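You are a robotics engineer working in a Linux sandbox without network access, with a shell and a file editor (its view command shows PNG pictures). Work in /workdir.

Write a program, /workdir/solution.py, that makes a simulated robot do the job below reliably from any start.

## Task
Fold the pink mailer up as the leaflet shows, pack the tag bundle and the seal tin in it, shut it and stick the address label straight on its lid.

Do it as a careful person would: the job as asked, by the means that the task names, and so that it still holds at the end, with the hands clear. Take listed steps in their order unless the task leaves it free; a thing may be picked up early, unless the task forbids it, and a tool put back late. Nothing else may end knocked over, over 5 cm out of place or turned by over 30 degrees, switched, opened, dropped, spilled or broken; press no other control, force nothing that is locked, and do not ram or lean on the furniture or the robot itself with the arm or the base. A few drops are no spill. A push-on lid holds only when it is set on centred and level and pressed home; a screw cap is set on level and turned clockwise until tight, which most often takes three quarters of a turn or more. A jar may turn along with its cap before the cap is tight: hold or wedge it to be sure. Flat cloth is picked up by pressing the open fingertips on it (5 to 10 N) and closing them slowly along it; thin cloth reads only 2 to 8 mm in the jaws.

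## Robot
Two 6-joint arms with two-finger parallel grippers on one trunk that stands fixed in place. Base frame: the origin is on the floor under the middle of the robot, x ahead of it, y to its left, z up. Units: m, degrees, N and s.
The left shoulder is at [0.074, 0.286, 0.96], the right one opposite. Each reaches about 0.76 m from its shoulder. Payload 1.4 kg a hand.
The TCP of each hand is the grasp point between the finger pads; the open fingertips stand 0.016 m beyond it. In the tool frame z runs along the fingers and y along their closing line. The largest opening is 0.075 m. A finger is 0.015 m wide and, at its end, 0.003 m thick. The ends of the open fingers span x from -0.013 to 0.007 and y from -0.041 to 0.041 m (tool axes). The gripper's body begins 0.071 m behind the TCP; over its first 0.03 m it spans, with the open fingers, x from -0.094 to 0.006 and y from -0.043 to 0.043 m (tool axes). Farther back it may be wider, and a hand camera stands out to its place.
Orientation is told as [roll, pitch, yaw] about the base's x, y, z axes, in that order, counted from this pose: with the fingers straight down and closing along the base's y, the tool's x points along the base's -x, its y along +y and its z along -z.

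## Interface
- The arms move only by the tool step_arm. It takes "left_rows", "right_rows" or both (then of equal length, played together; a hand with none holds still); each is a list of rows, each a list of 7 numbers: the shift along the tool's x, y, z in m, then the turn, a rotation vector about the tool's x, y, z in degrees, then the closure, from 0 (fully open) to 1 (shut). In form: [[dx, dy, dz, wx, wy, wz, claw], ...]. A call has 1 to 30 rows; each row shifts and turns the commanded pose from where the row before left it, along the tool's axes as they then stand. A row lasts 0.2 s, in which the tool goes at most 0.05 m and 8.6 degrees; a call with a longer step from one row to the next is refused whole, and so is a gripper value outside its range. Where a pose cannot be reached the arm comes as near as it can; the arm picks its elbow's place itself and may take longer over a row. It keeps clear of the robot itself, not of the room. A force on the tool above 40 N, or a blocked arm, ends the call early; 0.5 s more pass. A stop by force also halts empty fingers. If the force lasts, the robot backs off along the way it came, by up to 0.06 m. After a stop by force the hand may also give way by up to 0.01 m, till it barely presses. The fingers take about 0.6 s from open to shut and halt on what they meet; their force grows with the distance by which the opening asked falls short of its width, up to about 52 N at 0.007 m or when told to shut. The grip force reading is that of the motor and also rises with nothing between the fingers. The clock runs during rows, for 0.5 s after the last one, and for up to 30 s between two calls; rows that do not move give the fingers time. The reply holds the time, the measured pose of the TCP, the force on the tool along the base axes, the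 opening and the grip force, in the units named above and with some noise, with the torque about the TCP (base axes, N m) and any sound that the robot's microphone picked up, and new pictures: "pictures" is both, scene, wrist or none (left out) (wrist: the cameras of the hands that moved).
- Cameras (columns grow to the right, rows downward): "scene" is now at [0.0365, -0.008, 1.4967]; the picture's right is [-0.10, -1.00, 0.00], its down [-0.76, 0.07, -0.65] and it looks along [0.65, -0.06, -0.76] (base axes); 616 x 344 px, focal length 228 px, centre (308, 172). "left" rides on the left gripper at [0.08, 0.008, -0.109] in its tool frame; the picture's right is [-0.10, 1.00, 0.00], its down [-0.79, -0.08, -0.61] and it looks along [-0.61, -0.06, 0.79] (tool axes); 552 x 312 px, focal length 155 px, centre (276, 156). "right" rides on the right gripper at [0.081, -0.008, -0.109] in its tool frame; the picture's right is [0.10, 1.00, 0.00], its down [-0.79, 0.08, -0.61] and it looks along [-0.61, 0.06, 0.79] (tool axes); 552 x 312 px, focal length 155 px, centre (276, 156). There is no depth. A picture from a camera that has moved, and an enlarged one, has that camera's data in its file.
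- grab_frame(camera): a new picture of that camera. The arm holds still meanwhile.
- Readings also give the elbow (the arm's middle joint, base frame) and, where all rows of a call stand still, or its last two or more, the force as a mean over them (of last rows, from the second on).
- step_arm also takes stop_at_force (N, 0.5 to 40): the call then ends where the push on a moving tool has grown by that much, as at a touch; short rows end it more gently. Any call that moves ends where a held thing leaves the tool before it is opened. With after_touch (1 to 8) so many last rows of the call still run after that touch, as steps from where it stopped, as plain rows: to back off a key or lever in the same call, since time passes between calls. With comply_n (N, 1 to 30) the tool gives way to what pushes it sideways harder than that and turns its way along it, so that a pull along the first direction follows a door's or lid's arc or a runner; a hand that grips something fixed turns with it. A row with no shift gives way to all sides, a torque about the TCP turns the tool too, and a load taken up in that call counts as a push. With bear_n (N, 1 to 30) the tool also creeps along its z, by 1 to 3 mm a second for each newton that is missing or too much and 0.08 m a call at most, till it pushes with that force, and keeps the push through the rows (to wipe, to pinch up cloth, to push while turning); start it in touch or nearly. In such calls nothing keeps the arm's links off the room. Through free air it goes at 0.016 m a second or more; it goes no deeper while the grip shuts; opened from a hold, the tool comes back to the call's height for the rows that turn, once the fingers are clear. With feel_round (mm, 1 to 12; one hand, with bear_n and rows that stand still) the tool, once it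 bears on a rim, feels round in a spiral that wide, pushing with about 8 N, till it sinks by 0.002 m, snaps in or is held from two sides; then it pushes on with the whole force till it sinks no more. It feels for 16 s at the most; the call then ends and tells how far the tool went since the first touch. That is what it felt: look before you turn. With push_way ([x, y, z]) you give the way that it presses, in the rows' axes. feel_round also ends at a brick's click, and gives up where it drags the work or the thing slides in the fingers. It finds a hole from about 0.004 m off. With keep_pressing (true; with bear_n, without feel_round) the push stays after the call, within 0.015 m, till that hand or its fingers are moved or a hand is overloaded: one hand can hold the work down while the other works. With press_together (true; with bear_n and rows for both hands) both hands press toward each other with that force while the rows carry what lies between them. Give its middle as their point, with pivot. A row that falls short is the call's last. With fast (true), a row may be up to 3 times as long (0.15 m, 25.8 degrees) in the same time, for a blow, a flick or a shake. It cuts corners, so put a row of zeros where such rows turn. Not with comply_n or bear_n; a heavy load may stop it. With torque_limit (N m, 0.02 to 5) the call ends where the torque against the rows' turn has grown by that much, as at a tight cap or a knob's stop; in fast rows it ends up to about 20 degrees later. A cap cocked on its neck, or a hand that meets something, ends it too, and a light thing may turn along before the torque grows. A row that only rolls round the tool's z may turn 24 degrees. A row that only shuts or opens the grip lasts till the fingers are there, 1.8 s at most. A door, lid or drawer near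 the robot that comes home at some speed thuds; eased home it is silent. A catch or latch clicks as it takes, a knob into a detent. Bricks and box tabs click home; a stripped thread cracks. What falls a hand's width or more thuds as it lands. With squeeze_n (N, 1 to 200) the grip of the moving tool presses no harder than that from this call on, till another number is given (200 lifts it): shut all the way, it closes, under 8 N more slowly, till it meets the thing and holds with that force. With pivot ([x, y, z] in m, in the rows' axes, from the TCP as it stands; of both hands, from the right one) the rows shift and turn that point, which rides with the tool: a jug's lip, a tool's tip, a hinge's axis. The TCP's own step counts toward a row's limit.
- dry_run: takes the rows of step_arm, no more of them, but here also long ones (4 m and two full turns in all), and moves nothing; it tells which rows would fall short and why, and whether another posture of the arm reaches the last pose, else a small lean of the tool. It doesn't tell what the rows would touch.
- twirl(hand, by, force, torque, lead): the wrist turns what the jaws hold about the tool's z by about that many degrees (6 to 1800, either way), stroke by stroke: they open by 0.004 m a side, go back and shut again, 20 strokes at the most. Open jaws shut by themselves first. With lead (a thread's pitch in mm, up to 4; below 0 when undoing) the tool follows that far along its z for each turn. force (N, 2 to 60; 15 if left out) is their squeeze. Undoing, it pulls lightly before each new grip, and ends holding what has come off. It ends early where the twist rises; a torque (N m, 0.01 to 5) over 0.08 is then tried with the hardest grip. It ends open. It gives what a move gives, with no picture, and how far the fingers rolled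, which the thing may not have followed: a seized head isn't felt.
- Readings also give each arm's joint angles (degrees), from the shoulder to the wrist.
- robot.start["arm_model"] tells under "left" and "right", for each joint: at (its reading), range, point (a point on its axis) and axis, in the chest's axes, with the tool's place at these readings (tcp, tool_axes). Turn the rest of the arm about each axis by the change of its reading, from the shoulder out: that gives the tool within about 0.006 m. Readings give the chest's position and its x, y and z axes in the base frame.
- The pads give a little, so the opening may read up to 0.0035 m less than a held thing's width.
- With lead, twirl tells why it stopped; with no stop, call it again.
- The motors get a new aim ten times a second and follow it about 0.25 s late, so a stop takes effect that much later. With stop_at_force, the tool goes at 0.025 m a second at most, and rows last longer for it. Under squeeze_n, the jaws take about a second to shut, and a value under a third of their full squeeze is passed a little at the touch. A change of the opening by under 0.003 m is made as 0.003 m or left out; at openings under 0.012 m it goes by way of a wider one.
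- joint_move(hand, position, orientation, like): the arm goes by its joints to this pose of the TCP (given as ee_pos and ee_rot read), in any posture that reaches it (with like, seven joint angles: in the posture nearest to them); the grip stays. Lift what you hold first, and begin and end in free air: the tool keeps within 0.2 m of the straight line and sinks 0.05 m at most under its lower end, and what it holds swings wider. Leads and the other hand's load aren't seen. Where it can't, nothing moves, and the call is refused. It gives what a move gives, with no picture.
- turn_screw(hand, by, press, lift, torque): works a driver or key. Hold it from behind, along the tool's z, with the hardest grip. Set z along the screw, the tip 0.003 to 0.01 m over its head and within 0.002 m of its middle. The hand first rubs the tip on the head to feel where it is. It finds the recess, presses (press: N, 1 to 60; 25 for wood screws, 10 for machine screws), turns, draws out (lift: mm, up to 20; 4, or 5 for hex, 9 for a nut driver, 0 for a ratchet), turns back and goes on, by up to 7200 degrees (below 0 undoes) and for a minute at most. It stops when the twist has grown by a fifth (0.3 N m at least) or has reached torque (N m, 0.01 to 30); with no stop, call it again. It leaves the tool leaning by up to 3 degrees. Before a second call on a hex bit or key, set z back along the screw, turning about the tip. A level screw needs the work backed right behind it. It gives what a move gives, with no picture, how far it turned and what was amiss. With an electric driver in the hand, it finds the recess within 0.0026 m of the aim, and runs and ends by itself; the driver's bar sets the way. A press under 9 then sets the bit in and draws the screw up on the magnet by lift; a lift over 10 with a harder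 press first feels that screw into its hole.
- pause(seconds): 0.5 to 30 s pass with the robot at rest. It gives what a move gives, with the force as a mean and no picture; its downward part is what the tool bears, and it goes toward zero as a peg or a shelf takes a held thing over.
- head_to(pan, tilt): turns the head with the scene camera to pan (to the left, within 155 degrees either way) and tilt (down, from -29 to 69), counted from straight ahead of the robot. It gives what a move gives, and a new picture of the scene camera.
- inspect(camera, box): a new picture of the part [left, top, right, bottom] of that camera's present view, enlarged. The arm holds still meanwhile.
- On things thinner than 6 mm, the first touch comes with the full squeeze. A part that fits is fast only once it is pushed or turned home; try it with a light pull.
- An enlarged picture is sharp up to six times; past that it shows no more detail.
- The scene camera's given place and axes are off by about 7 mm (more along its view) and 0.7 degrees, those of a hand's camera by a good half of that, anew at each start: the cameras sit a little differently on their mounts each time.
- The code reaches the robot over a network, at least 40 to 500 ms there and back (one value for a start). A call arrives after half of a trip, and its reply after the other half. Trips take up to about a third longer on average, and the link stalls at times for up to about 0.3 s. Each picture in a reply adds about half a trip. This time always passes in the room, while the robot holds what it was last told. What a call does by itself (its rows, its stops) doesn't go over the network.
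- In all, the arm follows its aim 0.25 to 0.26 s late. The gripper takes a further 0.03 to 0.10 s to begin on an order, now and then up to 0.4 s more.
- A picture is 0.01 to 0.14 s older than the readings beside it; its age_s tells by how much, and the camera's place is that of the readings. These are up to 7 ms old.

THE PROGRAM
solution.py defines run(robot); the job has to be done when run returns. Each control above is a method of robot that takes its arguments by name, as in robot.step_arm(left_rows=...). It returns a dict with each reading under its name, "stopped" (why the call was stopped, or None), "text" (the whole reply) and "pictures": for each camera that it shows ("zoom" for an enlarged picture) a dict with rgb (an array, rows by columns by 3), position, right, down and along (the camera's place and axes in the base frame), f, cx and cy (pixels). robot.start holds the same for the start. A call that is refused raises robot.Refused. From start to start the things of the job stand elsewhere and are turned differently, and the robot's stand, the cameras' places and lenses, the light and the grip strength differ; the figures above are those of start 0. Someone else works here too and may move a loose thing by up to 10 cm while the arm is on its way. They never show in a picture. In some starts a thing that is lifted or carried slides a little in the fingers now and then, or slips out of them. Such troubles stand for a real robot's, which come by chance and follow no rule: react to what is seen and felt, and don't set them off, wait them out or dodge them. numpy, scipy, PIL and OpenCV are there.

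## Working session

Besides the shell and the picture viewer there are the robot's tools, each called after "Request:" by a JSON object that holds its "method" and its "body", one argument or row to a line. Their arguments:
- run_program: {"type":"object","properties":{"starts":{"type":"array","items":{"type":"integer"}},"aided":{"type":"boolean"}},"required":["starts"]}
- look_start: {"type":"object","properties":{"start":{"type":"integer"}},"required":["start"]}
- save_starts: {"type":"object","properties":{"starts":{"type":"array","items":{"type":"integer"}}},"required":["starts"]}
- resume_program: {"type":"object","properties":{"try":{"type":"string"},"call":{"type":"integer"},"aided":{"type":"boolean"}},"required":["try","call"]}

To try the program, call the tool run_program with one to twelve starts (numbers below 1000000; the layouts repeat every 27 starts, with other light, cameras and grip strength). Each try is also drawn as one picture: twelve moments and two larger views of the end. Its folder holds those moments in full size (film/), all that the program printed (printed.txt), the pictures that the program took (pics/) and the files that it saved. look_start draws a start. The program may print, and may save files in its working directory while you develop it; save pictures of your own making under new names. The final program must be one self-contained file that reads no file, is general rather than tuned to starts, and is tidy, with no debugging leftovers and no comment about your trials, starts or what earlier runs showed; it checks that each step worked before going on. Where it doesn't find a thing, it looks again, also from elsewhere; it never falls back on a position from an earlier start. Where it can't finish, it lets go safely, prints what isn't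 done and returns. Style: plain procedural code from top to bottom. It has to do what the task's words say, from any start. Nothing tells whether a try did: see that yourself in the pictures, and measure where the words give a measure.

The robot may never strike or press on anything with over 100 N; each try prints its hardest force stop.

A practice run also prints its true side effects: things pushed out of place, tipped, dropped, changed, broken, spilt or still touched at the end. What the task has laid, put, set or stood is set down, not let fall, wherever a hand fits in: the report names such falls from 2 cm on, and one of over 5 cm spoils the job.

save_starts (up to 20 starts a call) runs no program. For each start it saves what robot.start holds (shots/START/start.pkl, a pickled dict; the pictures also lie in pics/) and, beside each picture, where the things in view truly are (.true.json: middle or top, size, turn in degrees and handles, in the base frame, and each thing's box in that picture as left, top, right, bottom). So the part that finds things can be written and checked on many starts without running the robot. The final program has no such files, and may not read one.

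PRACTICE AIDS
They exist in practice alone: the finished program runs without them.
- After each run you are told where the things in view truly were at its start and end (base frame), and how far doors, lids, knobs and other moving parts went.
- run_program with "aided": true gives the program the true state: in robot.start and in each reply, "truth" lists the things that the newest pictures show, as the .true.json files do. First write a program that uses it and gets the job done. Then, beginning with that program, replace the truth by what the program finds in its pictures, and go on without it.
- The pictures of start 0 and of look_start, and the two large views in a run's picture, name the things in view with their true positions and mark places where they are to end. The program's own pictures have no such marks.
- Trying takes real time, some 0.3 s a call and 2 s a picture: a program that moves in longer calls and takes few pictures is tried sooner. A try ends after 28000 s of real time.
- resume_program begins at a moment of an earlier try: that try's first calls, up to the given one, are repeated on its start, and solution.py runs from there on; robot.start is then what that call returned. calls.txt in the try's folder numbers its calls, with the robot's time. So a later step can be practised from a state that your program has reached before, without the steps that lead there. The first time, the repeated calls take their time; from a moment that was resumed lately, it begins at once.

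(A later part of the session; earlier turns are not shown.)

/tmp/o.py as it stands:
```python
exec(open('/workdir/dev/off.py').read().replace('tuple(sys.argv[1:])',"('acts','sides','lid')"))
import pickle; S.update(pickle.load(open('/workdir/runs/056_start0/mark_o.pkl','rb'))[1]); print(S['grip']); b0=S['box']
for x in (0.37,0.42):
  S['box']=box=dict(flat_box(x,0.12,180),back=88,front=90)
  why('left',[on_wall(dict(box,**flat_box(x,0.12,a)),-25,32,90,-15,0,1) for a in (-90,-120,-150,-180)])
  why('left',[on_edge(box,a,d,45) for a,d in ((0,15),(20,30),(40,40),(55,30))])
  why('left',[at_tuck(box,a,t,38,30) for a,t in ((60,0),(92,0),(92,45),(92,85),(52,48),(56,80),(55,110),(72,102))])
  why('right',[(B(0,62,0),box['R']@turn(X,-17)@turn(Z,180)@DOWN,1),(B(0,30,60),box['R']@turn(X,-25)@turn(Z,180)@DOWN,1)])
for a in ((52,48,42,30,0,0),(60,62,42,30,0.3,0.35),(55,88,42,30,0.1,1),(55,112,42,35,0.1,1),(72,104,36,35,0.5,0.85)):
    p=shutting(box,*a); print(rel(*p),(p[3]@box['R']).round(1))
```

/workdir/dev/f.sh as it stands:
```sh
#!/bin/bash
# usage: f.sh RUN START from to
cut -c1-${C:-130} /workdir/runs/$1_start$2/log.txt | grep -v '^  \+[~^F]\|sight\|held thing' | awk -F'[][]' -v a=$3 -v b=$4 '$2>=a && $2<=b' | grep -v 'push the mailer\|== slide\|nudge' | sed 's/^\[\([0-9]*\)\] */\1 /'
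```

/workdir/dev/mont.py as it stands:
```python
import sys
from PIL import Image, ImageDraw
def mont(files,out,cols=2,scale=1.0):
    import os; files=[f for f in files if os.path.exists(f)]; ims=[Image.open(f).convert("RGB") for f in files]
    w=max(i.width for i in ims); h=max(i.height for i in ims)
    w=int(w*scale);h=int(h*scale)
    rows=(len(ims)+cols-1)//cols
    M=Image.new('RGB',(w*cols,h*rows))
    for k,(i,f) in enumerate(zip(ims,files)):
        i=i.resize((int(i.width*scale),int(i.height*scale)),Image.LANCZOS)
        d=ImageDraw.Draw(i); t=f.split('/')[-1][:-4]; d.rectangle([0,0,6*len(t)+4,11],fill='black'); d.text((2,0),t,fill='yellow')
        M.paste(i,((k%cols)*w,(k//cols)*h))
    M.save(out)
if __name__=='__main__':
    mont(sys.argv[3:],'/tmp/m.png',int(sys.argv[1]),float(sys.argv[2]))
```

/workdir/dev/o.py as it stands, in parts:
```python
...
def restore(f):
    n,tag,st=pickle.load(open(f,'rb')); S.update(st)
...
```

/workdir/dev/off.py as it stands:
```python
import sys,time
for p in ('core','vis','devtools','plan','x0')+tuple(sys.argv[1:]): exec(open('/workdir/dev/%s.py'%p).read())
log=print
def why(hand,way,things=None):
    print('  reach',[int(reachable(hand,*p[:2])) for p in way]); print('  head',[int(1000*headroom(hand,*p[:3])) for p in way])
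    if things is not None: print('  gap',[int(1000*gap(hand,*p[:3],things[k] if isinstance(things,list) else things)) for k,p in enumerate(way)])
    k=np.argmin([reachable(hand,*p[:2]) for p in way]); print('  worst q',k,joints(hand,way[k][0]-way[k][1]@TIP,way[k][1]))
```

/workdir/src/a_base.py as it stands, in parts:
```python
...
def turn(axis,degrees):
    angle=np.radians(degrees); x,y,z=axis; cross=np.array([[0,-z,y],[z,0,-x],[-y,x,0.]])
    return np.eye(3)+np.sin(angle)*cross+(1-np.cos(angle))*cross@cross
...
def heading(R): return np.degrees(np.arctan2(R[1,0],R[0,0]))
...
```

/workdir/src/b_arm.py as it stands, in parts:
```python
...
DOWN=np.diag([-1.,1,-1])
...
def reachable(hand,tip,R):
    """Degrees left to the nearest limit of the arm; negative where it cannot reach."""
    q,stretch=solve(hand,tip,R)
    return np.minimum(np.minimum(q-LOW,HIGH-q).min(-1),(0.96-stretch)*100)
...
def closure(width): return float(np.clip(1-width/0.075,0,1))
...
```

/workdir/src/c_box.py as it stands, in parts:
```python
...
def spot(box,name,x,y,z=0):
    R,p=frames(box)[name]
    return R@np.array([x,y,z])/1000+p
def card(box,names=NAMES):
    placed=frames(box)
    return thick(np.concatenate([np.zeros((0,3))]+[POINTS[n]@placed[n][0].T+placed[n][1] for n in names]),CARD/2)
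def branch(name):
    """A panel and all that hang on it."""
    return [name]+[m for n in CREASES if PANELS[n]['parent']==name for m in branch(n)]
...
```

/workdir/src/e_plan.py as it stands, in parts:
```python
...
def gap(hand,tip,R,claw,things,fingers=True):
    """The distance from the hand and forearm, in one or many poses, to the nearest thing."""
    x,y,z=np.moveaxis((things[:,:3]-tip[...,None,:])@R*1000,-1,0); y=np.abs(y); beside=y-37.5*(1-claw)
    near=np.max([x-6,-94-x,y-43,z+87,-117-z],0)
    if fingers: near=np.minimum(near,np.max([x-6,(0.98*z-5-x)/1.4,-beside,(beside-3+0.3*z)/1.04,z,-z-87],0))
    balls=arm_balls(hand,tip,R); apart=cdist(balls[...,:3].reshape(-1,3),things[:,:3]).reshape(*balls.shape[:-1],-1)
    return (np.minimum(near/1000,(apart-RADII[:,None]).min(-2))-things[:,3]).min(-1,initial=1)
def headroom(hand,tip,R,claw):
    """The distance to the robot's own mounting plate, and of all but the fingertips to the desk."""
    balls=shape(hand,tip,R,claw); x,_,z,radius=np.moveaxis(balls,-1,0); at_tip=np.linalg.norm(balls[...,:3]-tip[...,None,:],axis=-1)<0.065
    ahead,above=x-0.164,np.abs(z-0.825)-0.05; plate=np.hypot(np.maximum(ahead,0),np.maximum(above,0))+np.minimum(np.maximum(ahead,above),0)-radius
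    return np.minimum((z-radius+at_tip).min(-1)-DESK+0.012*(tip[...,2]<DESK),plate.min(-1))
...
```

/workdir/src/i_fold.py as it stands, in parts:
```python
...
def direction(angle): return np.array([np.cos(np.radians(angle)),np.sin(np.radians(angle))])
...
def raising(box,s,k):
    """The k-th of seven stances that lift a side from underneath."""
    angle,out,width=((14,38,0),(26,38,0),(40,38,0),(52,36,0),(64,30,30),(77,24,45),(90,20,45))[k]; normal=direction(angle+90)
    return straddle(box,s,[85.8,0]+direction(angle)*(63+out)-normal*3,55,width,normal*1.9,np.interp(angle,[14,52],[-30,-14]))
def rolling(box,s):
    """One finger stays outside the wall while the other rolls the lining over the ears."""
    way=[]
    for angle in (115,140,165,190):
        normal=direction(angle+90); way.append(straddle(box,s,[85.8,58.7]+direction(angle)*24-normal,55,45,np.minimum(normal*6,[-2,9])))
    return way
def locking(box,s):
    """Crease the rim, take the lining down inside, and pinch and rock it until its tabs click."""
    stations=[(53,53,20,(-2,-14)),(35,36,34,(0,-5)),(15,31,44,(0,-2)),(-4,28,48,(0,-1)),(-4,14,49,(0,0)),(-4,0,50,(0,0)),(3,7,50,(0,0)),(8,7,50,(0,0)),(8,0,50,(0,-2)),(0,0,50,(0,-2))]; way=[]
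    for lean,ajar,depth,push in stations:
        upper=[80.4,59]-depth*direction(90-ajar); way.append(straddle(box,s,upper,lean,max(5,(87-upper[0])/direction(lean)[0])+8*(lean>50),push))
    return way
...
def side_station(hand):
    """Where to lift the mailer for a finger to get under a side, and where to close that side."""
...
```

```bash
cd /workdir && C=220 dev/f.sh 090 2 277 330; echo; C=220 dev/f.sh 090 8 349 447; ls runs/090_start2/v2[89]* runs/090_start2/v3[0-2]*
```

```text
277 look (432 132 -81 t0) 0.85 T(441 131 751 -81 t0)  front 47 back 75 lid 9/0 RFE ?/89 RBE ?/85 LFE 84 LBE 92 LG 11
277 #### sleft  t=651 real=859
277 == close the left side
277 close the left side cost 0.0
277 hold the mailer cost 22.2
282 grip right front [ 0.03  -0.088  0.   ] opening 0.0017
284 peek T(402 153 775 -90 t24)  front 65 back 75 lid 8 RFE 87 RBE 88 LFE 84 LBE 92
294 look (387 144 -91 t0) 0.84 T(397 143 751 -91 t0)  front 90 back 76/84 lid 8/0 RFE 87 RBE 88 LFE 87 LBE 92 LW ?/43
294 push the back wall upright cost 0.6
299 peek T(397 143 751 -91 t0)  front 90 back 92 lid 11 RFE 87 RBE 88 LFE 87 LG 11
309 peek T(397 143 751 -91 t0)  front 90 back 71 RFE 87 RBE 88 LFE 90 LBE 93 LW 90 LR 30 LL 84 LG 15
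311 peek T(397 143 751 -91 t0)  front 91 back 72 RFE 87 RBE 88 LFE 90 LBE 92 LW 90 LR 23 LL 99
313 peek T(398 142 751 -91 t0)  front 91 back 73 RFE 87 RBE 87 LFE 90 LBE 90 LW 90 LR 27 LL 115 LG 15
323 heard 
324 peek T(400 143 751 -91 t0)  front 90 back 82 RFE 87 RBE 87 LFE 90 LBE 90 LW 90 LR 57 LL 122 LG 15

349 look (436 208 -83 t0) 0.76 T(438 199 752 -85 t1)  front 46 back 75 lid 8/0 RFE ?/88 RBE ?/87 LFE 86 LBE 85 LG 12/16
349 #### sleft  t=787 real=1154
349 == close the left side
349 close the left side cost 0.0
349 hold the mailer cost 20.9
353 grip right front [ 0.04  -0.088  0.   ] opening 0.0014
355 peek T(388 197 777 -92 t27)  front 62 back 74 lid 8 RFE 82 RBE 82 LFE 86 LBE 85
365 look (386 200 -91 t0) 0.83 T(388 192 752 -93 t1)  front 90 back 73/76 lid 8/0 RFE 82 RBE 82/87 LFE 87 LBE 86 LW ?/45 LG ?/11
365 push the back wall upright cost 1.9
370 peek T(388 192 752 -93 t0)  front 90 back 92 lid 13 RFE 82 RBE 82 LBE 88 LG 12
380 peek T(388 192 751 -93 t0)  front 90 back 82 RFE 82 RBE 82 LFE 90 LBE 95 LW 90 LR 73 LL 44 LG 11
382 peek T(388 192 751 -93 t0)  front 90 back 83 RFE 82 RBE 82 LFE 90 LBE 93 LW 90 LR 82 LL 48 LG 11
385 peek T(388 192 751 -93 t0)  front 90 back 85 RFE 82 RBE 82 LFE 90 LBE 92 LW 90 LR 92 LL 63
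390 SOUND heard: click, click
391 heard heard: click, click
392 peek T(388 192 751 -92 t0)  front 90 back 86 RFE 82 RBE 82 LFE 90 LBE 90 LW 90 LR 89 LL 92
400 look (386 201 -91 t0) 0.73 T(388 192 752 -92 t1)  lid 6/0 RFE ?/83 RBE ?/89 LG 11
400 #### sright  t=882 real=1345
400 == close the right side
400 close the right side cost 0.0
400 hold the mailer cost 13.9
404 grip left base [-0.083 -0.015  0.032] opening 0.0059
406 peek T(384 141 789 -93 t1)  front 90 back 87 lid 6 RFE 82 RBE 82 LFE 90 LBE 90 LW 90 LR 87 LL 93 LG 11
416 look (385 151 -90 t0) 0.71 T(386 142 751 -92 t0)  lid 7/0 RFE 85/90 RBE 83/90 RW ?/42 LG 11/59
426 peek T(386 142 751 -92 t0)  front 89 back 88 RFE 89 RBE 89 RW 86 RR 93 RL 17 LFE 90 LBE 90 LW 90 LR 88 LL 92
428 peek T(386 142 751 -92 t0)  front 89 back 88 RFE 89 RBE 89 RW 89 RR 100 RL 28 LFE 90 LBE 90 LW 90 LR 88 LL 92
431 peek T(386 143 751 -92 t0)  front 89 back 87 RFE 90 RBE 89 RW 89 RR 101 RL 54 LFE 90 LBE 90 LW 90 LR 88 LL 92
436 SOUND heard: click, click
438 heard heard: click, click
439 peek T(388 138 751 -92 t0)  front 89 back 88 RFE 90 RBE 90 RW 90 RR 90 RL 90 LFE 90 LBE 90 LW 90 LR 88 LL 92
447 look (386 146 -90 t0) 0.76 T(387 138 751 -92 t0)  lid 7 LG 11
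447 #### tag  t=968 real=1541
runs/090_start2/v284_029_peek.jpg
runs/090_start2/v294_030_look.jpg
runs/090_start2/v299_031_peek.jpg
runs/090_start2/v309_032_peek.jpg
runs/090_start2/v311_033_peek.jpg
runs/090_start2/v313_034_peek.jpg
runs/090_start2/v324_035_peek.jpg
```

```bash
cd /workdir && C=200 dev/f.sh 090 2 147 200; echo; C=200 dev/f.sh 090 8 170 272; echo;  C=200 dev/f.sh 090 7 238 285; grep -h "back wall turns" runs/08[0-9]*/*.txt | head
```

```text
147 look (384 117 -79 t0) 0.83 T(394 116 751 -80 t0)  back 32 LG 11/26
147 #### half  t=284 real=324
147 == raise the back wall
147 hold the mailer cost 2.7
147 bend the back wall over cost 2.3
152 hold right lag [-2  0  5] push 15.0
157 bend left lag [-1  1  3] push 0.9
158 peek T(393 116 751 -80 t0)  back 107 lid 7 LG 11
163 look (384 118 -79 t0) 0.87 T(393 116 751 -80 t0)  back 56 LG 11/7
163 #### front  t=334 real=401
163 == raise the front wall
163 tip the mailer cost 0.1
171 look (407 122 -79 t50) 0.91 T(415 120 795 -80 t51)  back ?/49 LG 11
171 pinch the front wall cost 0.2
175 opening 0.001
176 peek T(400 117 790 -80 t44)  front 45 back 49
178 peek T(403 125 755 -81 t4)  front 84 back 49
182 look (409 130 -80 t0) 0.91 T(417 129 751 -80 t0)  front 46 back 50/55 LG 11/28
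182 #### over  t=384 real=471
182 == stand the back wall up
182 hold the mailer cost 4.0
182 bend the back wall over cost 3.2
188 hold right lag [-2  1  6] push 15.0
193 bend left lag [2 1 5] push 1.4
194 peek T(417 129 751 -80 t0)  front 46 back 145 lid 23 RBE -11 LBE -11 LG 11
200 look (409 131 -80 t0) 0.90 T(417 129 751 -80 t0)  front 46 back 86 lid 10 LG 11
200 #### bright  t=439 real=555
200 == fold the right back ear
200 prop the back wall cost 13.9
200 fold the right back ear cost 0.5

170 look (401 207 -76 t0) 0.85 T(401 200 751 -77 t0)  front 46/43 back 50/53 LG 12/26
170 #### over  t=322 real=403
170 == stand the back wall up
170 hold the mailer cost 3.2
170 bend the back wall over cost 6.2
175 hold right lag [-4  1  4] push 15.0
180 bend left lag [1 4 2] push 1.4
181 peek T(307 165 751 -46 t0)  back 70 LG 12
186 poor look 0.07 T(307 165 751 -46 t0)  front ?/18 back 55/88 RW ?/9 RG -0/37 LBE -0/12 LW 0/-18 LG 12/0
188 look (306 170 -44 t0) 0.86 T(307 165 751 -46 t0)  front ?/42 back 55 LG 12/17
188 == stand the back wall up
188 == move the mailer into place
188 move the mailer cost 0.8
192 grip right front [ 0.025 -0.088  0.   ] opening 0.0014
198 look (406 203 -85 t0) 0.88 T(406 195 751 -87 t0)  front 46 back 51 LG 12/27
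198 hold the mailer cost 3.1
198 bend the back wall over cost 15.7
202 hold right lag [-4 -1  5] push 15.0
208 bend left lag [0 9 8] push 1.4
209 peek T(312 177 751 -57 t0)  back 76 LG 12
214 poor look 0.11 T(312 177 751 -57 t0)  front ?/-7 back 55/116 lid 1/-31 tuck 0/-18 RW ?/12 LFE -0/-37 LG 12/24
216 look (311 181 -55 t0) 0.78 T(312 177 751 -57 t0)  front ?/45 back 55 LR -0/24 LG 12/0
216 == stand the back wall up
216 == move the mailer into place
216 move the mailer cost 6.7
220 grip left front [ 0.025 -0.088  0.   ] opening 0.0011
226 look (404 203 -87 t0) 0.90 T(404 196 751 -88 t0)  front 46 back 52/56 LG 12
226 hold the mailer cost 3.2
226 bend the back wall over cost 14.4
231 hold right lag [-5  1  5] push 15.0
237 bend left lag [2 3 1] push 1.4
238 peek T(296 182 754 -57 t2)  back 66 RW -6 LG 11
243 poor look 0.12 T(296 182 753 -57 t2)  back 55/121 lid 1/-38 tuck 0/-19 RW ?/21 LFE 1/-37 LG 11/24
245 look (297 186 -55 t0) 0.74 T(296 182 753 -57 t2)  front ?/42 back 55 lid 1/-26 LFE 1/9 LG 11/0
245 == stand the back wall up
245 == move the mailer into place
245 move the mailer cost 13.1
249 grip left front [ 0.025 -0.088  0.   ] opening 0.0011
255 look (407 204 -85 t0) 0.86 T(407 196 753 -87 t1)  front 46 back 52/57 LG 11/0
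255 hold the mailer cost 3.2
255 bend the back wall over cost 10.6
261 hold right lag [-4  3  6] push 15.0
266 bend left lag [ 0 -2  0] push 1.4
267 peek T(407 196 752 -87 t1)  front 46 back 143 lid 22 RBE -8 LBE -8 LG 12
272 look (407 204 -85 t0) 0.85 T(407 196 752 -87 t1)  front 46 back 84/88 lid 10/0 LG 12
272 #### bright  t=587 real=811
272 == fold the right back ear
272 prop the back wall cost 8.4
272 fold the right back ear cost 0.7

238 look (383 204 -78 t0) 0.75 T(383 196 751 -80 t0)  front 48 back 50 LG 17/27
238 #### over  t=432 real=516
238 == stand the back wall up
238 hold the mailer cost 3.1
238 bend the back wall over cost 3.6
243 hold right lag [-5 -1  4] push 15.0
249 bend left lag [1 2 2] push 1.4
250 peek T(291 166 751 -49 t0)  back 70 LG 17
255 poor look 0.08 T(291 166 751 -49 t0)  front ?/20 back 56/108 lid 1/-22 RW ?/14 RG 0/38 LG 17/24
257 look (291 171 -47 t0) 0.88 T(291 166 751 -49 t0)  front ?/46 back 56/61 LG 17
257 == stand the back wall up
257 == move the mailer into place
257 move the mailer cost 7.0
261 grip left front [ 0.025 -0.088  0.   ] opening 0.0011
267 look (400 218 -86 t0) 0.81 T(401 210 751 -88 t0)  front 48 back 52 LG 17
267 hold the mailer cost 3.2
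267 bend the back wall over cost 9.3
273 hold right lag [-3  3  4] push 15.0
273 !! reach left [0.556 0.333 0.819] -0.3798789402314706 0.020138038120295243
274 !! reach left [0.569 0.295 0.8  ] 9.975598455969347 0.0011202163419637978
279 bend left lag [-1 -2  2] push 1.4
280 peek T(401 210 751 -88 t0)  front 48 back 144 lid 23 RBE -8 LBE -8 LG 17
285 look (400 218 -86 t0) 0.78 T(401 210 751 -88 t0)  front 48 back 85 lid 10 LG 17
285 #### bright  t=564 real=715
285 == fold the right back ear
285 prop the back wall cost 11.8
285 fold the right back ear cost 0.4
```

```bash
cd /workdir && C=200 dev/f.sh 090 2 200 277; ls runs/090_start8/v1[78]* runs/090_start8/v2[0-6]*; python3 dev/mont.py 3 1 runs/090_start8/v170*look.jpg runs/090_start8/v181*.jpg runs/090_start8/v209*.jpg runs/090_start8/v267*.jpg runs/090_start7/v250*.jpg runs/090_start2/v194*.jpg
```

```text
200 look (409 131 -80 t0) 0.90 T(417 129 751 -80 t0)  front 46 back 86 lid 10 LG 11
200 #### bright  t=439 real=555
200 == fold the right back ear
200 prop the back wall cost 13.9
200 fold the right back ear cost 0.5
205 hold left lag [2 2 0] push 14.0
211 bend right lag [  4 -10 -11] push 1.5
212 peek T(418 129 751 -80 t0)  back 71 lid 9 RBE 150 LG 11
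219 look (409 130 -80 t0) 0.88 T(418 129 751 -80 t0)  front 46 back 71 lid 9/0 RBE ?/92 LG 11/15
219 #### bleft  t=494 real=638
219 == fold the left back ear
219 prop the back wall cost 5.4
219 fold the left back ear cost 0.5
225 hold right lag [0 5 3] push 14.0
231 bend left lag [ -2 -10  -6] push 1.5
232 peek T(418 129 751 -80 t0)  front 46 back 71 lid 9 RBE 88 LBE 158 LG 11
239 look (409 131 -79 t0) 0.88 T(418 129 751 -80 t0)  front 46 back 72/76 lid 9/0 RBE ?/85 LBE 93 LG 11
239 #### fright  t=548 real=694
239 == fold the right front ear
239 hold the front wall cost 5.6
239 fold the right front ear cost 0.2
243 grip left front [-0.04  -0.088  0.   ] opening 0.0013
249 bend right lag [2 6 2] push 1.5
250 peek T(415 123 751 -80 t0)  front 81 back 72 RFE 148 RBE 88 LBE 92
257 look (424 128 -82 t0) 0.88 T(433 126 751 -82 t0)  front 47 back 74/79 lid 9/0 RFE ?/88 RBE ?/86 LBE 92 LG 11
257 #### fleft  t=598 real=765
257 == fold the left front ear
257 hold the front wall cost 3.6
257 fold the left front ear cost 0.1
262 grip right front [ 0.025 -0.088  0.   ] opening 0.0013
268 bend left lag [-2  7  2] push 1.5
269 peek T(426 128 751 -82 t0)  front 81 back 74 RFE 87 RBE 88 LFE 144 LBE 92
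277 look (432 132 -81 t0) 0.85 T(441 131 751 -81 t0)  front 47 back 75 lid 9/0 RFE ?/89 RBE ?/85 LFE 84 LBE 92 LG 11
277 #### sleft  t=651 real=859
277 == close the left side
277 close the left side cost 0.0
277 hold the mailer cost 22.2
runs/090_start8/v170_017_look.jpg
runs/090_start8/v181_018_peek.jpg
runs/090_start8/v188_019_look.jpg
runs/090_start8/v209_021_peek.jpg
runs/090_start8/v216_022_look.jpg
runs/090_start8/v226_023_look.jpg
runs/090_start8/v238_024_peek.jpg
runs/090_start8/v245_025_look.jpg
runs/090_start8/v255_026_look.jpg
runs/090_start8/v267_027_peek.jpg
```

View /tmp/m.png

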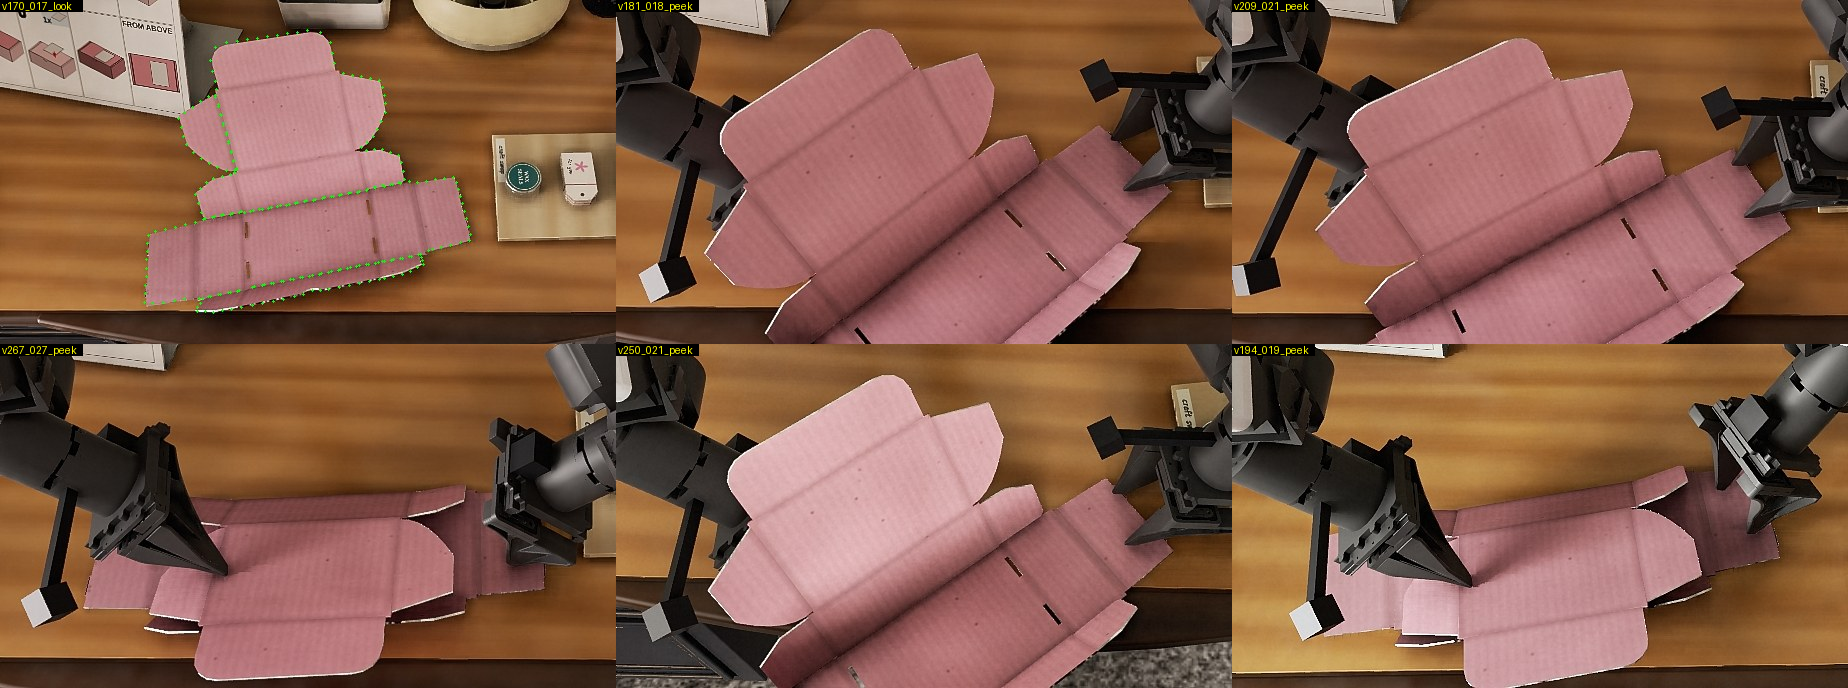

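```bash
cd /workdir && for s in 1 10 5 6 7 3; do echo "--- $s"; a=$(grep -h '#### sleft' runs/090_start$s/log.txt | sed 's/\[\([0-9]*\)\].*/\1/'); C=150 dev/f.sh 090 $s $a $((a+140)) | grep 'peek\|heard h\|STOP\|stopped\|==' | sed 's/T([^)]*)//; s/RFE [0-9]* RBE [0-9]*//' | cut -c1-100; done
```

```text
--- 1
372 == close the left side
379 peek   front 63 back 74 lid 7  LFE 84 LBE 86
394 peek   front 92 back 92 lid 19  LFE 88 LBE 88 LG 16
403 peek   front 91 back 64  LFE 96 LBE 93 LW 90 LR 28 LL 77 LG 45
405 peek   front 91 back 64  LFE 98 LBE 92 LW 91 LR 18 LL 95 LG 45
407 peek   front 90 back 64  LFE 111 LBE 92 LW 91 LR 12 LL 104 LG 45
408 stopped: stopped in row 4 (left hand): the force on the tool passed its limit at 45 N (the readi
408 STOP []
408 SNAG the arms were stopped: stopped in row 4 (left hand): the force on the tool passed its limit
417 == close the left side
429 peek   front 92 back 92 lid 31  LBE 88 LL 59 LG -25
437 peek   front 90 back 87 lid 15  LFE 91 LBE 91 LW 91 LR 103 LL 56 LG -6
439 peek   front 90 back 87 lid 15  LFE 92 LBE 92 LW 91 LR 103 LL 56 LG -6
441 peek   front 90 back 84  LFE 90 LBE 89 LW 89 LR 89 LL 76 LG -6
450 peek   front 90 back 84  LFE 90 LBE 89 LW 89 LR 83 LL 78 LG -6
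460 == close the left side
472 peek   front 92 back 88 lid 26  LBE 87 LR 54 LL 54
479 peek   front 90 back 86  LFE 89 LBE 90 LW 83 LR 45 LL 81
481 peek   front 90 back 86  LFE 89 LBE 89 LW 86 LR 57 LL 77
484 peek   front 91 back 82  LFE 90 LBE 90 LW 89 LR 73 LL 76
495 peek   front 90 back 83  LFE 90 LBE 90 LW 90 LR 80 LL 100
506 == close the right side
512 peek   front 83 back 84 lid 13 RFE 89 LFE 90 LBE 90 LW 90 LR 80 LL 100
--- 10
266 == close the left side
273 peek   front 64 back 76 lid 9  LFE 88 LBE 91
288 peek   front 91 back 92 lid 18  LFE 88 LBE 91 LG 15
298 peek   front 89 back 63  LFE 98 LBE 93 LW 91 LR 26 LL 81 LG 47
300 peek   front 89 back 63  LFE 103 LBE 92 LW 91 LR 18 LL 96 LG 47
302 stopped: stopped in row 2 (left hand): the force on the tool passed its limit at 41 N (the readi
302 STOP []
302 SNAG the arms were stopped: stopped in row 2 (left hand): the force on the tool passed its limit
311 == close the left side
323 peek   front 92 back 80 lid 24  LBE 87 LL 64 LG 14
330 peek   front 89 back 80 lid 10  LFE 121 LBE 98 LW 91 LR 65 LL 37 LG 31
332 peek   front 90 back 80 lid 10  LFE 121 LBE 99 LW 91 LR 70 LL 27 LG 31
334 peek   front 89 back 80 RFE 86 LFE 89 LBE 89 LW 87 LR 68 LL 44 LG 39
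343 peek   front 89 back 85 lid -4 RFE 86 LFE 90 LBE 91 LW 90 LR 96 LL 65 LG 22
352 == close the left side
364 peek   front 92 back 90 lid 10  LR 54 LL 55 LG 15
371 peek   front 90 back 85  LFE 89 LBE 89 LW 86 LR 60 LL 73 LG 33
373 peek   front 90 back 85  LFE 89 LBE 89 LW 86 LR 66 LL 68 LG 33
376 peek   front 89 back 82  LFE 90 LBE 90 LW 89 LR 76 LL 81 LG 142
387 peek   front 89 back 83  LFE 90 LBE 90 LW 90 LR 83 LL 98 LG 125
396 == close the right side
402 peek   front 83 back 84  LFE 90 LBE 90 LW 90 LR 82 LL 98 LG 76
--- 5
394 == close the left side
401 peek   front 65 back 76 lid 9  LFE 87 LBE 90
416 peek   front 89 back 92 lid 18  LBE 90 LG 17
426 peek   front 89 back 65  LFE 103 LBE 93 LW 91 LR 26 LL 79 LG 59
428 peek   front 89 back 66  LFE 104 LBE 92 LW 91 LR 18 LL 94 LG 59
431 peek   front 89 back 66  LFE 109 LBE 92 LW 91 LR 11 LL 103 LG 59
432 stopped: stopped in row 10 (left hand): the force on the tool passed its limit at 43 N (the read
432 STOP []
432 SNAG the arms were stopped: stopped in row 10 (left hand): the force on the tool passed its limi
441 == close the left side
454 peek   front 92 back 92 lid 26  LBE 88 LR 20 LL 60 LG -25
462 peek   front 90 back 87  LFE 89 LBE 89 LW 85 LR 32 LL 100 LG -4
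464 peek   front 90 back 87  LFE 89 LBE 89 LW 86 LR 39 LL 96 LG -4
467 peek   front 91 back 83  LFE 90 LBE 90 LW 90 LR 35 LL 115 LG -4
479 peek   front 90 back 83  LFE 90 LBE 90 LW 90 LR 55 LL 124 LG -4
488 == close the left side
500 peek   front 92 back 89 lid 21  LBE 89 LR 30 LL 75
507 peek   front 91 back 85  LFE 89 LBE 89 LW 85 LR 34 LL 98
509 peek   front 90 back 85  LFE 89 LBE 89 LW 86 LR 40 LL 95
512 peek   front 92 back 86  RW 6 LFE 90 LBE 90 LW 90 LR 48 LL 127
521 peek   front 91 back 85  LFE 90 LBE 90 LW 90 LR 51 LL 127
530 == close the left side
--- 6
358 == close the left side
364 peek   front 66 back 75 lid 8  LFE 91 LBE 85
379 peek   front 91 back 92 lid 19  LBE 88 LG 16
389 peek   front 90 back 70  LFE 93 LBE 93 LW 90 LR 26 LL 85 LG 18
391 peek   front 90 back 70  LFE 93 LBE 92 LW 90 LR 20 LL 100
393 peek   front 90 back 71  LFE 100 LBE 90 LW 91 LR 21 LL 112 LG 18
405 peek   front 90 back 79  LFE 90 LBE 90 LW 90 LR 54 LL 125 LG 18
414 == close the left side
427 peek   front 91 back 87 lid 15  LBE 85 LR 28 LL 76 LG 17
434 peek   front 90 back 81  LFE 90 LBE 89 LW 88 LR 32 LL 101 LG 19
436 peek   front 90 back 81  LFE 90 LBE 89 LW 87 LR 39 LL 96 LG 19
439 peek   front 90 back 82  LFE 90 LBE 90 LW 90 LR 40 LL 116 LG 19
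451 peek   front 90 back 82  LFE 90 LBE 90 LW 90 LR 55 LL 125 LG 19
460 == close the left side
473 peek   front 91 back 88 lid 14  LBE 86 LR 30 LL 76 LG 17
480 peek   front 90 back 81  LFE 90 LBE 89 LW 87 LR 33 LL 99 LG 20
482 peek   front 90 back 82  LFE 90 LBE 89 LW 87 LR 40 LL 94 LG 20
485 peek   front 90 back 82  LFE 90 LBE 90 LW 90 LR 43 LL 115 LG 18
496 peek   front 90 back 82  LFE 90 LBE 90 LW 90 LR 55 LL 124 LG 18
--- 7
357 == close the left side
364 peek   front 64 back 75 lid 8  LFE 89 LBE 88
379 peek   front 92 lid 19  LBE 88 LG 17
388 peek   front 90 back 64  LFE 105 LBE 94 LW 91 LR 28 LL 76 LG 45
390 peek   front 89 back 64  LFE 108 LBE 92 LW 91 LR 18 LL 95 LG 45
392 stopped: stopped in row 7 (left hand): the force on the tool passed its limit at 40 N (the readi
392 STOP []
392 SNAG the arms were stopped: stopped in row 7 (left hand): the force on the tool passed its limit
401 == close the left side
413 peek   front 92 back 88 lid 12  LBE 87 LL 58
421 peek   front 89 back 83  LFE 89 LBE 89 LW 86 LR 34 LL 97 LG 19
423 peek   front 89 back 84  LFE 89 LBE 89 LW 86 LR 39 LL 95 LG 23
426 peek   front 90 back 79  LFE 90 LBE 91 LW 90 LR 38 LL 117
440 peek   front 89 back 82  LFE 90 LBE 90 LW 90 LR 55 LL 125
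449 == close the left side
462 peek   front 90 back 92 lid 6  LR 32 LL 84 LG 74
469 peek   front 90 back 84  LFE 89 LBE 89 LW 86 LR 35 LL 97 LG 74
471 peek   front 89 back 85  LFE 89 LBE 89 LW 86 LR 43 LL 92 LG 74
474 peek   front 89 back 80  LFE 90 LBE 91 LW 90 LR 42 LL 114 LG 139
487 peek   front 88 back 82  LFE 90 LBE 90 LW 90 LR 55 LL 124
496 == close the left side
--- 3
258 == close the left side
265 peek   front 65 back 75 lid 8  LFE 89 LBE 88
280 peek   front 90 back 92 lid 12  LBE 88 LG 12
290 peek   front 90 back 74  LFE 90 LBE 93 LW 90 LR 39 LL 80 LG 10
292 peek   front 90 back 75  LFE 90 LBE 89 LW 89 LR 37 LL 92
295 peek   front 90 back 77  LFE 90 LBE 91 LW 90 LR 37 LL 115 LG 10
307 peek   front 90 back 82  LFE 90 LBE 90 LW 90 LR 55 LL 125 LG 10
316 == close the left side
328 peek   front 90 back 90 lid 13  LR 31 LL 74 LG 5
335 peek   front 89 back 85  LFE 89 LBE 85 LW 63 LL 114 LG 10
337 peek   front 89 back 86  LFE 88 LBE 86 LW 62 LL 115 LG 10
339 peek   front 90 back 92  LFE 89 LBE 156 LW 73 LR 4 LL 110 LG 43
348 peek   front 89 back 90  LFE 89 LBE 148 LW 70 LL 113 LG 23
358 == close the left side
364 peek   front 67 back 70 lid -3  RW 13 LFE 59 LBE 78
379 == close the left side
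385 peek   front 65 back 72 lid -4  RW 12 LFE 59 LBE 78
```

```bash
cd /workdir && cat dev/o.py; cat > /tmp/t1.py <<'E'
exec(open('/workdir/dev/o.py').read())
restore('runs/090_start2/mark_sleft.pkl')
hand='left'; s=-1
start,end=side_station(hand)
print(end['p'],heading(end['R']))
def straddle2(tilt,y0):
    def straddle(box,s,upper,lean,width,push,y=-14):
        middle=upper+direction(-lean)*width/2
        return spot(box,'base',s*middle[0],y+y0+14,middle[1]),box['R']@turn(Y,s*lean)@turn(X,tilt)@turn(Z,90)@DOWN,closure(width/1000),box['R']@[s*push[0],0,push[1]]
    return straddle
for tilt,y0 in ((22,-14),(22,-5),(30,-14),(30,-5),(38,-5),(38,-14)):
    straddle=straddle2(tilt,y0)
    way=[raising(end,s,k) for k in (3,4,5,6)]+rolling(end,s)+locking(end,s)[:7]
    print('tilt',tilt,'y',y0,'reach',[int(reachable(hand,*w[:2])) for w in way],'head',int(1000*min(headroom(hand,*w[:3]) for w in way)))
    for back,lid,wing in ((88,0,11),(88,10,17),(88,-10,11)):
        b=dict(end,back=back,lid=lid,**{'left wing':wing})
        print('   ',back,lid,wing,[int(1000*gap(hand,*w[:3],card(b,branch('lid')))) for w in way])
E
python3 /tmp/t1.py
```

```text
import sys,time,pickle,glob,json,os
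from PIL import Image
for p in sorted(glob.glob('/workdir/src/*.py')): exec(compile(open(p).read(),p,'exec'))
np.set_printoptions(precision=3,suppress=True,linewidth=190)
log=print
def mark(*a): pass
def draw(box,cam,k=1):
    im=cv2.resize(np.ascontiguousarray(cam['rgb']),None,fx=k,fy=k,interpolation=cv2.INTER_CUBIC)
    for u in visible_borders(box,cam)[1]: cv2.circle(im,tuple(np.round((u+0.5)*k-0.5).astype(int)),1,(0,255,0),-1)
    return im
def sheet(ims,cols,path='/tmp/m.png',scale=1):
    ims=list(ims); ims+=[ims[0]*0]*(-len(ims)%cols); im=np.vstack([np.hstack(ims[k:k+cols]) for k in range(0,len(ims),cols)]); Image.fromarray(cv2.resize(im,None,fx=scale,fy=scale,interpolation=cv2.INTER_AREA)).save(path)
def why(hand,way,things=None):
    print('  reach',[int(reachable(hand,*p[:2])) for p in way]); print('  head',[int(1000*headroom(hand,*p[:3])) for p in way])
    if things is not None: print('  gap',[int(1000*gap(hand,*p[:3],things[k] if isinstance(things,list) else things)) for k,p in enumerate(way)])
    k=np.argmin([reachable(hand,*p[:2]) for p in way]); print('  worst q',k,joints(hand,way[k][0]-way[k][1]@TIP,way[k][1]))
def log_if(*a): pass
def restore(f):
    n,tag,st=pickle.load(open(f,'rb')); S.update(st)
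def rel(p,R,*_): return '(%d,%d,%d l%d,%d x%d,%d,%d)'%(*((p-S['box']['p'])@S['box']['R']*1000),*(-R[:,2]@S['box']['R']*10)[:2].round(),*(R[:,0]@S['box']['R']*10).round())
def pic(f):
    j=json.load(open(f[:-4]+'.json')); j['rgb']=np.array(Image.open(f).convert('RGB')); return camera(j)
close the left side cost 0.0
[0.385 0.15  0.751] -90.0
tilt 22 y -14 reach [29, 29, 29, 29, 30, 30, 30, 30, 32, 34, 34, 39, 38, 38, 36] head 26
    88 0 11 [52, 44, 37, 30, 26, 22, 18, 15, 14, 7, 8, 9, 8, 9, 8]
    88 10 17 [43, 34, 23, 13, 8, 4, 2, 3, 3, -4, -5, -4, -3, -3, -4]
    88 -10 11 [62, 57, 51, 45, 40, 34, 25, 19, 20, 17, 17, 18, 16, 16, 16]
tilt 22 y -5 reach [29, 29, 29, 29, 30, 30, 30, 30, 32, 36, 37, 41, 41, 40, 38] head 26
    88 0 11 [46, 37, 28, 22, 18, 14, 10, 8, 9, 2, 1, 4, 4, 2, 1]
    88 10 17 [37, 26, 16, 8, 1, -2, -2, -1, -2, -13, -12, -13, -12, -12, -9]
    88 -10 11 [54, 49, 43, 36, 32, 28, 22, 16, 18, 9, 10, 13, 12, 10, 10]
tilt 30 y -14 reach [27, 27, 28, 29, 29, 28, 27, 27, 27, 25, 26, 30, 30, 29, 27] head 24
    88 0 11 [56, 50, 46, 42, 39, 37, 34, 28, 24, 21, 19, 22, 19, 20, 19]
    88 10 17 [45, 36, 28, 23, 20, 18, 15, 14, 13, 7, 6, 10, 8, 8, 6]
    88 -10 11 [66, 63, 59, 55, 52, 49, 41, 36, 32, 27, 28, 29, 29, 29, 28]
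tilt 30 y -5 reach [27, 27, 28, 29, 30, 30, 29, 29, 29, 27, 28, 32, 32, 31, 29] head 24
    88 0 11 [49, 43, 37, 33, 31, 28, 26, 23, 20, 14, 14, 16, 13, 13, 15]
    88 10 17 [38, 30, 22, 14, 12, 9, 7, 8, 8, 0, 0, 3, 5, 3, 0]
    88 -10 11 [57, 54, 50, 46, 43, 41, 37, 31, 27, 23, 20, 25, 23, 23, 20]
tilt 38 y -5 reach [26, 27, 26, 23, 21, 20, 20, 20, 20, 18, 19, 24, 23, 23, 21] head 20
    88 0 11 [50, 48, 46, 44, 43, 42, 41, 38, 35, 25, 26, 25, 28, 26, 26]
    88 10 17 [40, 33, 27, 24, 23, 22, 21, 20, 19, 12, 13, 12, 12, 13, 13]
    88 -10 11 [59, 57, 56, 54, 53, 51, 50, 48, 44, 34, 35, 36, 37, 34, 34]
tilt 38 y -14 reach [26, 27, 24, 21, 19, 18, 18, 18, 18, 16, 17, 22, 21, 21, 19] head 20
    88 0 11 [59, 57, 55, 53, 52, 51, 49, 44, 40, 31, 33, 31, 34, 31, 32]
    88 10 17 [46, 40, 35, 33, 32, 31, 30, 29, 28, 18, 19, 18, 18, 20, 18]
    88 -10 11 [68, 66, 65, 63, 61, 60, 58, 53, 50, 41, 40, 43, 42, 40, 41]
```

```bash
cd /workdir && C=150 dev/f.sh 090 1 484 790 | sed 's/RFE [0-9]* RBE [0-9]*//; s/LFE [0-9]* LBE [0-9]*//' | cut -c1-125
```

```text
484 peek T(373 152 751 -93 t0)  front 91 back 82   LW 89 LR 73 LL 76
494 heard 
495 peek T(376 154 751 -91 t1)  front 90 back 83   LW 90 LR 80 LL 100
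503 poor look 0.61 T(384 155 751 -90 t0)  front 83/37 back 83 lid 13 RFE ?/90 RBE ?/91 LFE 90/97 LBE 90/101 LW 90 LR 80/86 LL
504 look (390 155 -90 t0) 0.71 T(384 155 751 -90 t0)  front 83/39 back 83 lid 13/9 RFE ?/82 RBE ?/91 LFE 90/109 LBE 90/101 LW
505 poor look 0.64 T(384 155 751 -90 t0)  lid 13/8 RFE ?/93 RBE ?/92
506 look (390 155 -90 t0) 0.64 T(384 155 751 -90 t0)  lid 13/8 RFE ?/93 RBE ?/92
506 #### sright  t=987 real=1569
506 == close the right side
506 close the right side cost 1.9
506 hold the mailer cost 15.4
510 grip left base [-0.083 -0.015  0.032] opening 0.0058
512 peek T(377 203 869 -90 t1)  front 83 back 84 lid 13 RFE 89  LW 90 LR 80 LL 100
522 poor look 0.63 T(378 203 751 -90 t0)  lid 13/8 RFE 89/94 RBE 87 RW ?/42
522 look (383 203 -90 t0) 0.63 T(378 203 751 -90 t0)  lid 13/8 RFE 89/94 RBE 87 RW ?/42
531 peek T(378 203 751 -90 t0)  front 84 back 83  RW 90 RR 88 RL 29  LW 90 LR 80 LL 100
533 peek T(378 203 751 -90 t0)  front 84 back 84  RW 90 RR 90 RL 36  LW 90 LR 80 LL 100
535 peek T(379 205 751 -90 t0)  front 85 back 85  RW 90 RR 94 RL 62  LW 90 LR 80 LL 100
547 heard 
548 peek T(381 205 752 -90 t1)  front 83 back 85  RW 90 RR 77 RL 104  LW 90 LR 81 LL 100
557 look (386 204 -90 t0) 0.71 T(381 205 751 -90 t0)  lid 13 RFE ?/90 RBE ?/87 RW ?/91 RR 78 RL ?/91
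558 look (386 204 -90 t0) 0.69 T(381 205 751 -90 t0)  lid 13
558 #### tag  t=1089 real=1808
559 == pack the tag bundle
559 == move the mailer into place
559 move the mailer cost 0.0
563 grip left front [-0.025 -0.088  0.   ] opening 0.0014
569 poor look 0.62 T(397 142 751 -86 t0)  lid 13
570 look (402 142 -86 t0) 0.64 T(397 142 751 -86 t0)  lid 13
578 direct 11.8 slide inf
578 pack the tag bundle cost 11.8
586 pick right lag [ 1 -1  0] push 0.0
587 load tag bundle 0.042
588 peek T(397 142 751 -86 t0)  back 85 RBE 90 RW 90 RR 78 RL 101
589 load tag bundle 0.042
590 poor look 0.64 T(397 142 751 -86 t0)  lid ?/10
590 look (402 142 -86 t0) 0.64 T(397 142 751 -86 t0)  lid ?/10
594 load tag bundle 0.042
595 place right lag [-3  1  2] push 2.0
600 poor look 0.60 T(391 154 751 -86 t0)  lid 10
601 look (396 154 -86 t0) 0.62 T(391 154 751 -86 t0)  lid 10
602 #### sea  t=1172 real=1920
603 == pack the seal tin
611 direct 13.0 slide 14.9
611 pack the seal tin cost 13.0
619 pick right lag [-3  1  1] push 0.0
620 load seal tin 0.0485
621 peek T(391 154 751 -86 t0)  LR 81
622 load seal tin 0.0485
623 poor look 0.65 T(391 154 751 -86 t0)  lid ?/7
623 look (396 153 -86 t0) 0.65 T(391 154 751 -86 t0)  lid ?/7
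627 load seal tin 0.0484
628 place right lag [  2  -1 -10] push 2.0
632 poor look 0.63 T(397 151 751 -82 t0)  lid 10/0
633 look (402 152 -82 t0) 0.65 T(397 151 751 -82 t0)  lid 10/0
634 #### wleft  t=1230 real=1986
634 == fold the left wing
634 hold the mailer cost 0.9
634 fold the left wing cost 0.1
639 grip right front [ 0.02  -0.088  0.   ] opening 0.0016
645 bend left lag [  0 -10   2] push 2.6
646 peek T(399 152 751 -82 t0)  front 87 back 83 lid 4 RFE 90 RW 90 RR 78 RL 101 LBE 90 LW 90 LR 85 LL 94 LG 156
653 poor look 0.60 T(399 152 751 -82 t0)  lid 11/0 LG 92
654 look (404 153 -82 t0) 0.63 T(399 152 751 -82 t0)  lid 11/0 LG 92
654 #### wright  t=1278 real=2086
654 == fold the right wing
654 hold the mailer cost 4.1
654 fold the right wing cost 0.2
658 grip left front [-0.035 -0.088  0.   ] opening 0.0014
664 bend right lag [ 2 -3  6] push 2.6
665 peek T(401 152 752 -82 t1)  front 89 back 83 lid 5 RBE 90 RW 90 RR 78 RL 101 RG 149 LFE 90 LW 90 LR 85 LL 94
672 poor look 0.54 T(402 152 751 -82 t0)  lid 11/0 RG ?/90 LG 91
673 look (407 153 -82 t0) 0.62 T(402 152 751 -82 t0)  lid 11/0 RG ?/90 LG 91
673 #### turn  t=1325 real=2186
673 == move the mailer into place
673 move the mailer cost 3.8
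678 grip right front [-0.025 -0.088  0.   ] opening 0.0014
685 poor look 0.56 T(394 138 751 -143 t0)  lid 12/0 RG ?/88 LG 91/97
686 look (397 138 -142 t0) 0.59 T(394 138 751 -143 t0)  lid 12/8 RG ?/87 LG 91/97
686 == move the mailer into place
686 move the mailer cost 0.5
690 grip left front [ 0.025 -0.088  0.   ] opening 0.0013
696 poor look 0.62 T(389 131 751 176 t0)  lid ?/9 RG 87 LG ?/97
697 look (394 128 176 t0) 0.62 T(389 131 751 176 t0)  lid ?/9 RG 87 LG ?/97
697 #### lid  t=1376 real=2255
697 == crease the lid
703 lid left lag [-2 -3 -1] push 1.0
704 peek T(389 133 751 177 t0)  front 84 lid 88 RFE 90 RR 78 RL 101 RG 89 LFE 90 LR 85 LL 94 LG 91
709 hold right lag [-2 -4  7] push 12.0
714 peek T(388 124 751 176 t0)  front 92 back 91 lid 87 tuck 71  RR 78 RL 101 RG 89 LR 85 LG 91
720 poor look 0.55 T(389 133 751 177 t0)  lid 56/62 tuck 36/26 RG 88/96 LG ?/97
721 look (394 131 177 t0) 0.72 T(389 133 751 177 t0)  lid 56 tuck 36 RG 88 LG ?/98
721 #### curl  t=1427 real=2349
721 == tuck the lid in
730 curl left lag [-1 -5  2] push 3.1
731 peek T(389 131 751 177 t0)  front 84 back 91 lid 47 tuck 141 RBE 90 RR 78 RL 101 RG 88 LBE 90 LR 85 LG 91
738 poor look 0.57 T(388 137 751 176 t0)  lid 51/56 tuck 83/77 RG 88 LG ?/98
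739 look (392 136 176 t0) 0.70 T(388 137 751 176 t0)  lid 51 tuck 83 RG 88 LG ?/98
748 tuck left lag [ 0 -4  1] push 1.5
749 peek T(388 135 751 175 t0)  front 84 back 91 lid 54 tuck 97 RBE 90 RW 90 RL 101 RG 88 LBE 90 LL 94 LG 91
750 tuck left lag [ 0 -3  1] push 2.5
751 peek T(388 135 751 175 t0)  front 84 back 91 lid 56 tuck 132 RBE 90 RR 78 RL 101 RG 88 LBE 90 LL 94 LG 91
752 tuck left lag [-1 -5  1] push 2.5
753 peek T(388 135 751 175 t0)  front 84 back 91 lid 58 tuck 130 RBE 90 RR 78 RL 101 RG 88 LBE 90 LR 85 LG 91
754 tuck left lag [-1 -5  3] push 2.2
755 peek T(388 135 751 175 t0)  front 84 back 91 lid 64 tuck 125  RR 78 RG 88 LBE 90 LR 85 LG 91
756 tuck left lag [-2 -7  2] push 1.8
757 peek T(388 137 751 176 t0)  front 84 back 91 lid 68 tuck 124  RR 78 RG 88 LBE 90 LR 85 LG 91
758 tuck left lag [-1 -2  5] push 1.0
759 peek T(388 142 751 176 t0)  front 84 back 91 lid 74 tuck 98  RR 78 RG 89 LBE 90 LR 85 LG 91
760 tuck left lag [ 1 -2 -2] push 2.0
761 peek T(389 143 751 176 t0)  front 84 back 91 lid 78 tuck 96  RR 78 RG 89  LG 91
762 tuck left lag [  1  -1 -11] push 4.0
763 peek T(389 143 751 176 t0)  front 84 back 91 lid 78 tuck 96  RR 78 RG 89  LG 91
764 tuck left lag [  1   0 -10] push 10.0
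765 peek T(389 143 751 176 t0)  front 83 back 91 lid 79 tuck 96  RR 78 RG 89  LG 91
770 poor look 0.55 T(389 144 751 177 t0)  lid 79 tuck 96/76 RG 89/108 LG ?/98
771 look (395 143 177 t0) 0.61 T(389 144 751 177 t0)  lid 79 tuck 96/80 RG 89/106 LG ?/98
771 == tuck the lid in
780 tuck left lag [-1 -5  0] push 1.5
781 peek T(389 142 751 177 t0)  front 84 back 91 lid 66 tuck 98 RBE 90 RW 90 RL 101 RG 88 LBE 90 LL 94 LG 91
782 tuck left lag [-1 10 -2] push 2.5
783 peek T(388 142 751 177 t0)  front 84 back 91 lid 67 tuck 98 RBE 90 RW 90 RL 101 RG 88 LBE 90 LL 94 LG 91
784 tuck left lag [-2 10  2] push 2.5
785 peek T(388 142 751 177 t0)  front 84 back 91 lid 75 tuck 98 RBE 90 RR 78 RL 101 RG 89 LBE 90 LR 85 LG 91
786 tuck left lag [-2  8  3] push 2.2
787 peek T(388 142 751 177 t0)  front 84 back 91 lid 81 tuck 96 RBE 90 RR 78 RL 101 RG 89 LBE 90 LR 85 LG 91
788 tuck left lag [-2  3  2] push 1.8
789 peek T(388 142 751 178 t0)  front 84 back 91 lid 83 tuck 94  RR 78 RG 89 LBE 90 LR 85 LG 91
790 tuck left lag [-2 -1  0] push 1.0
```

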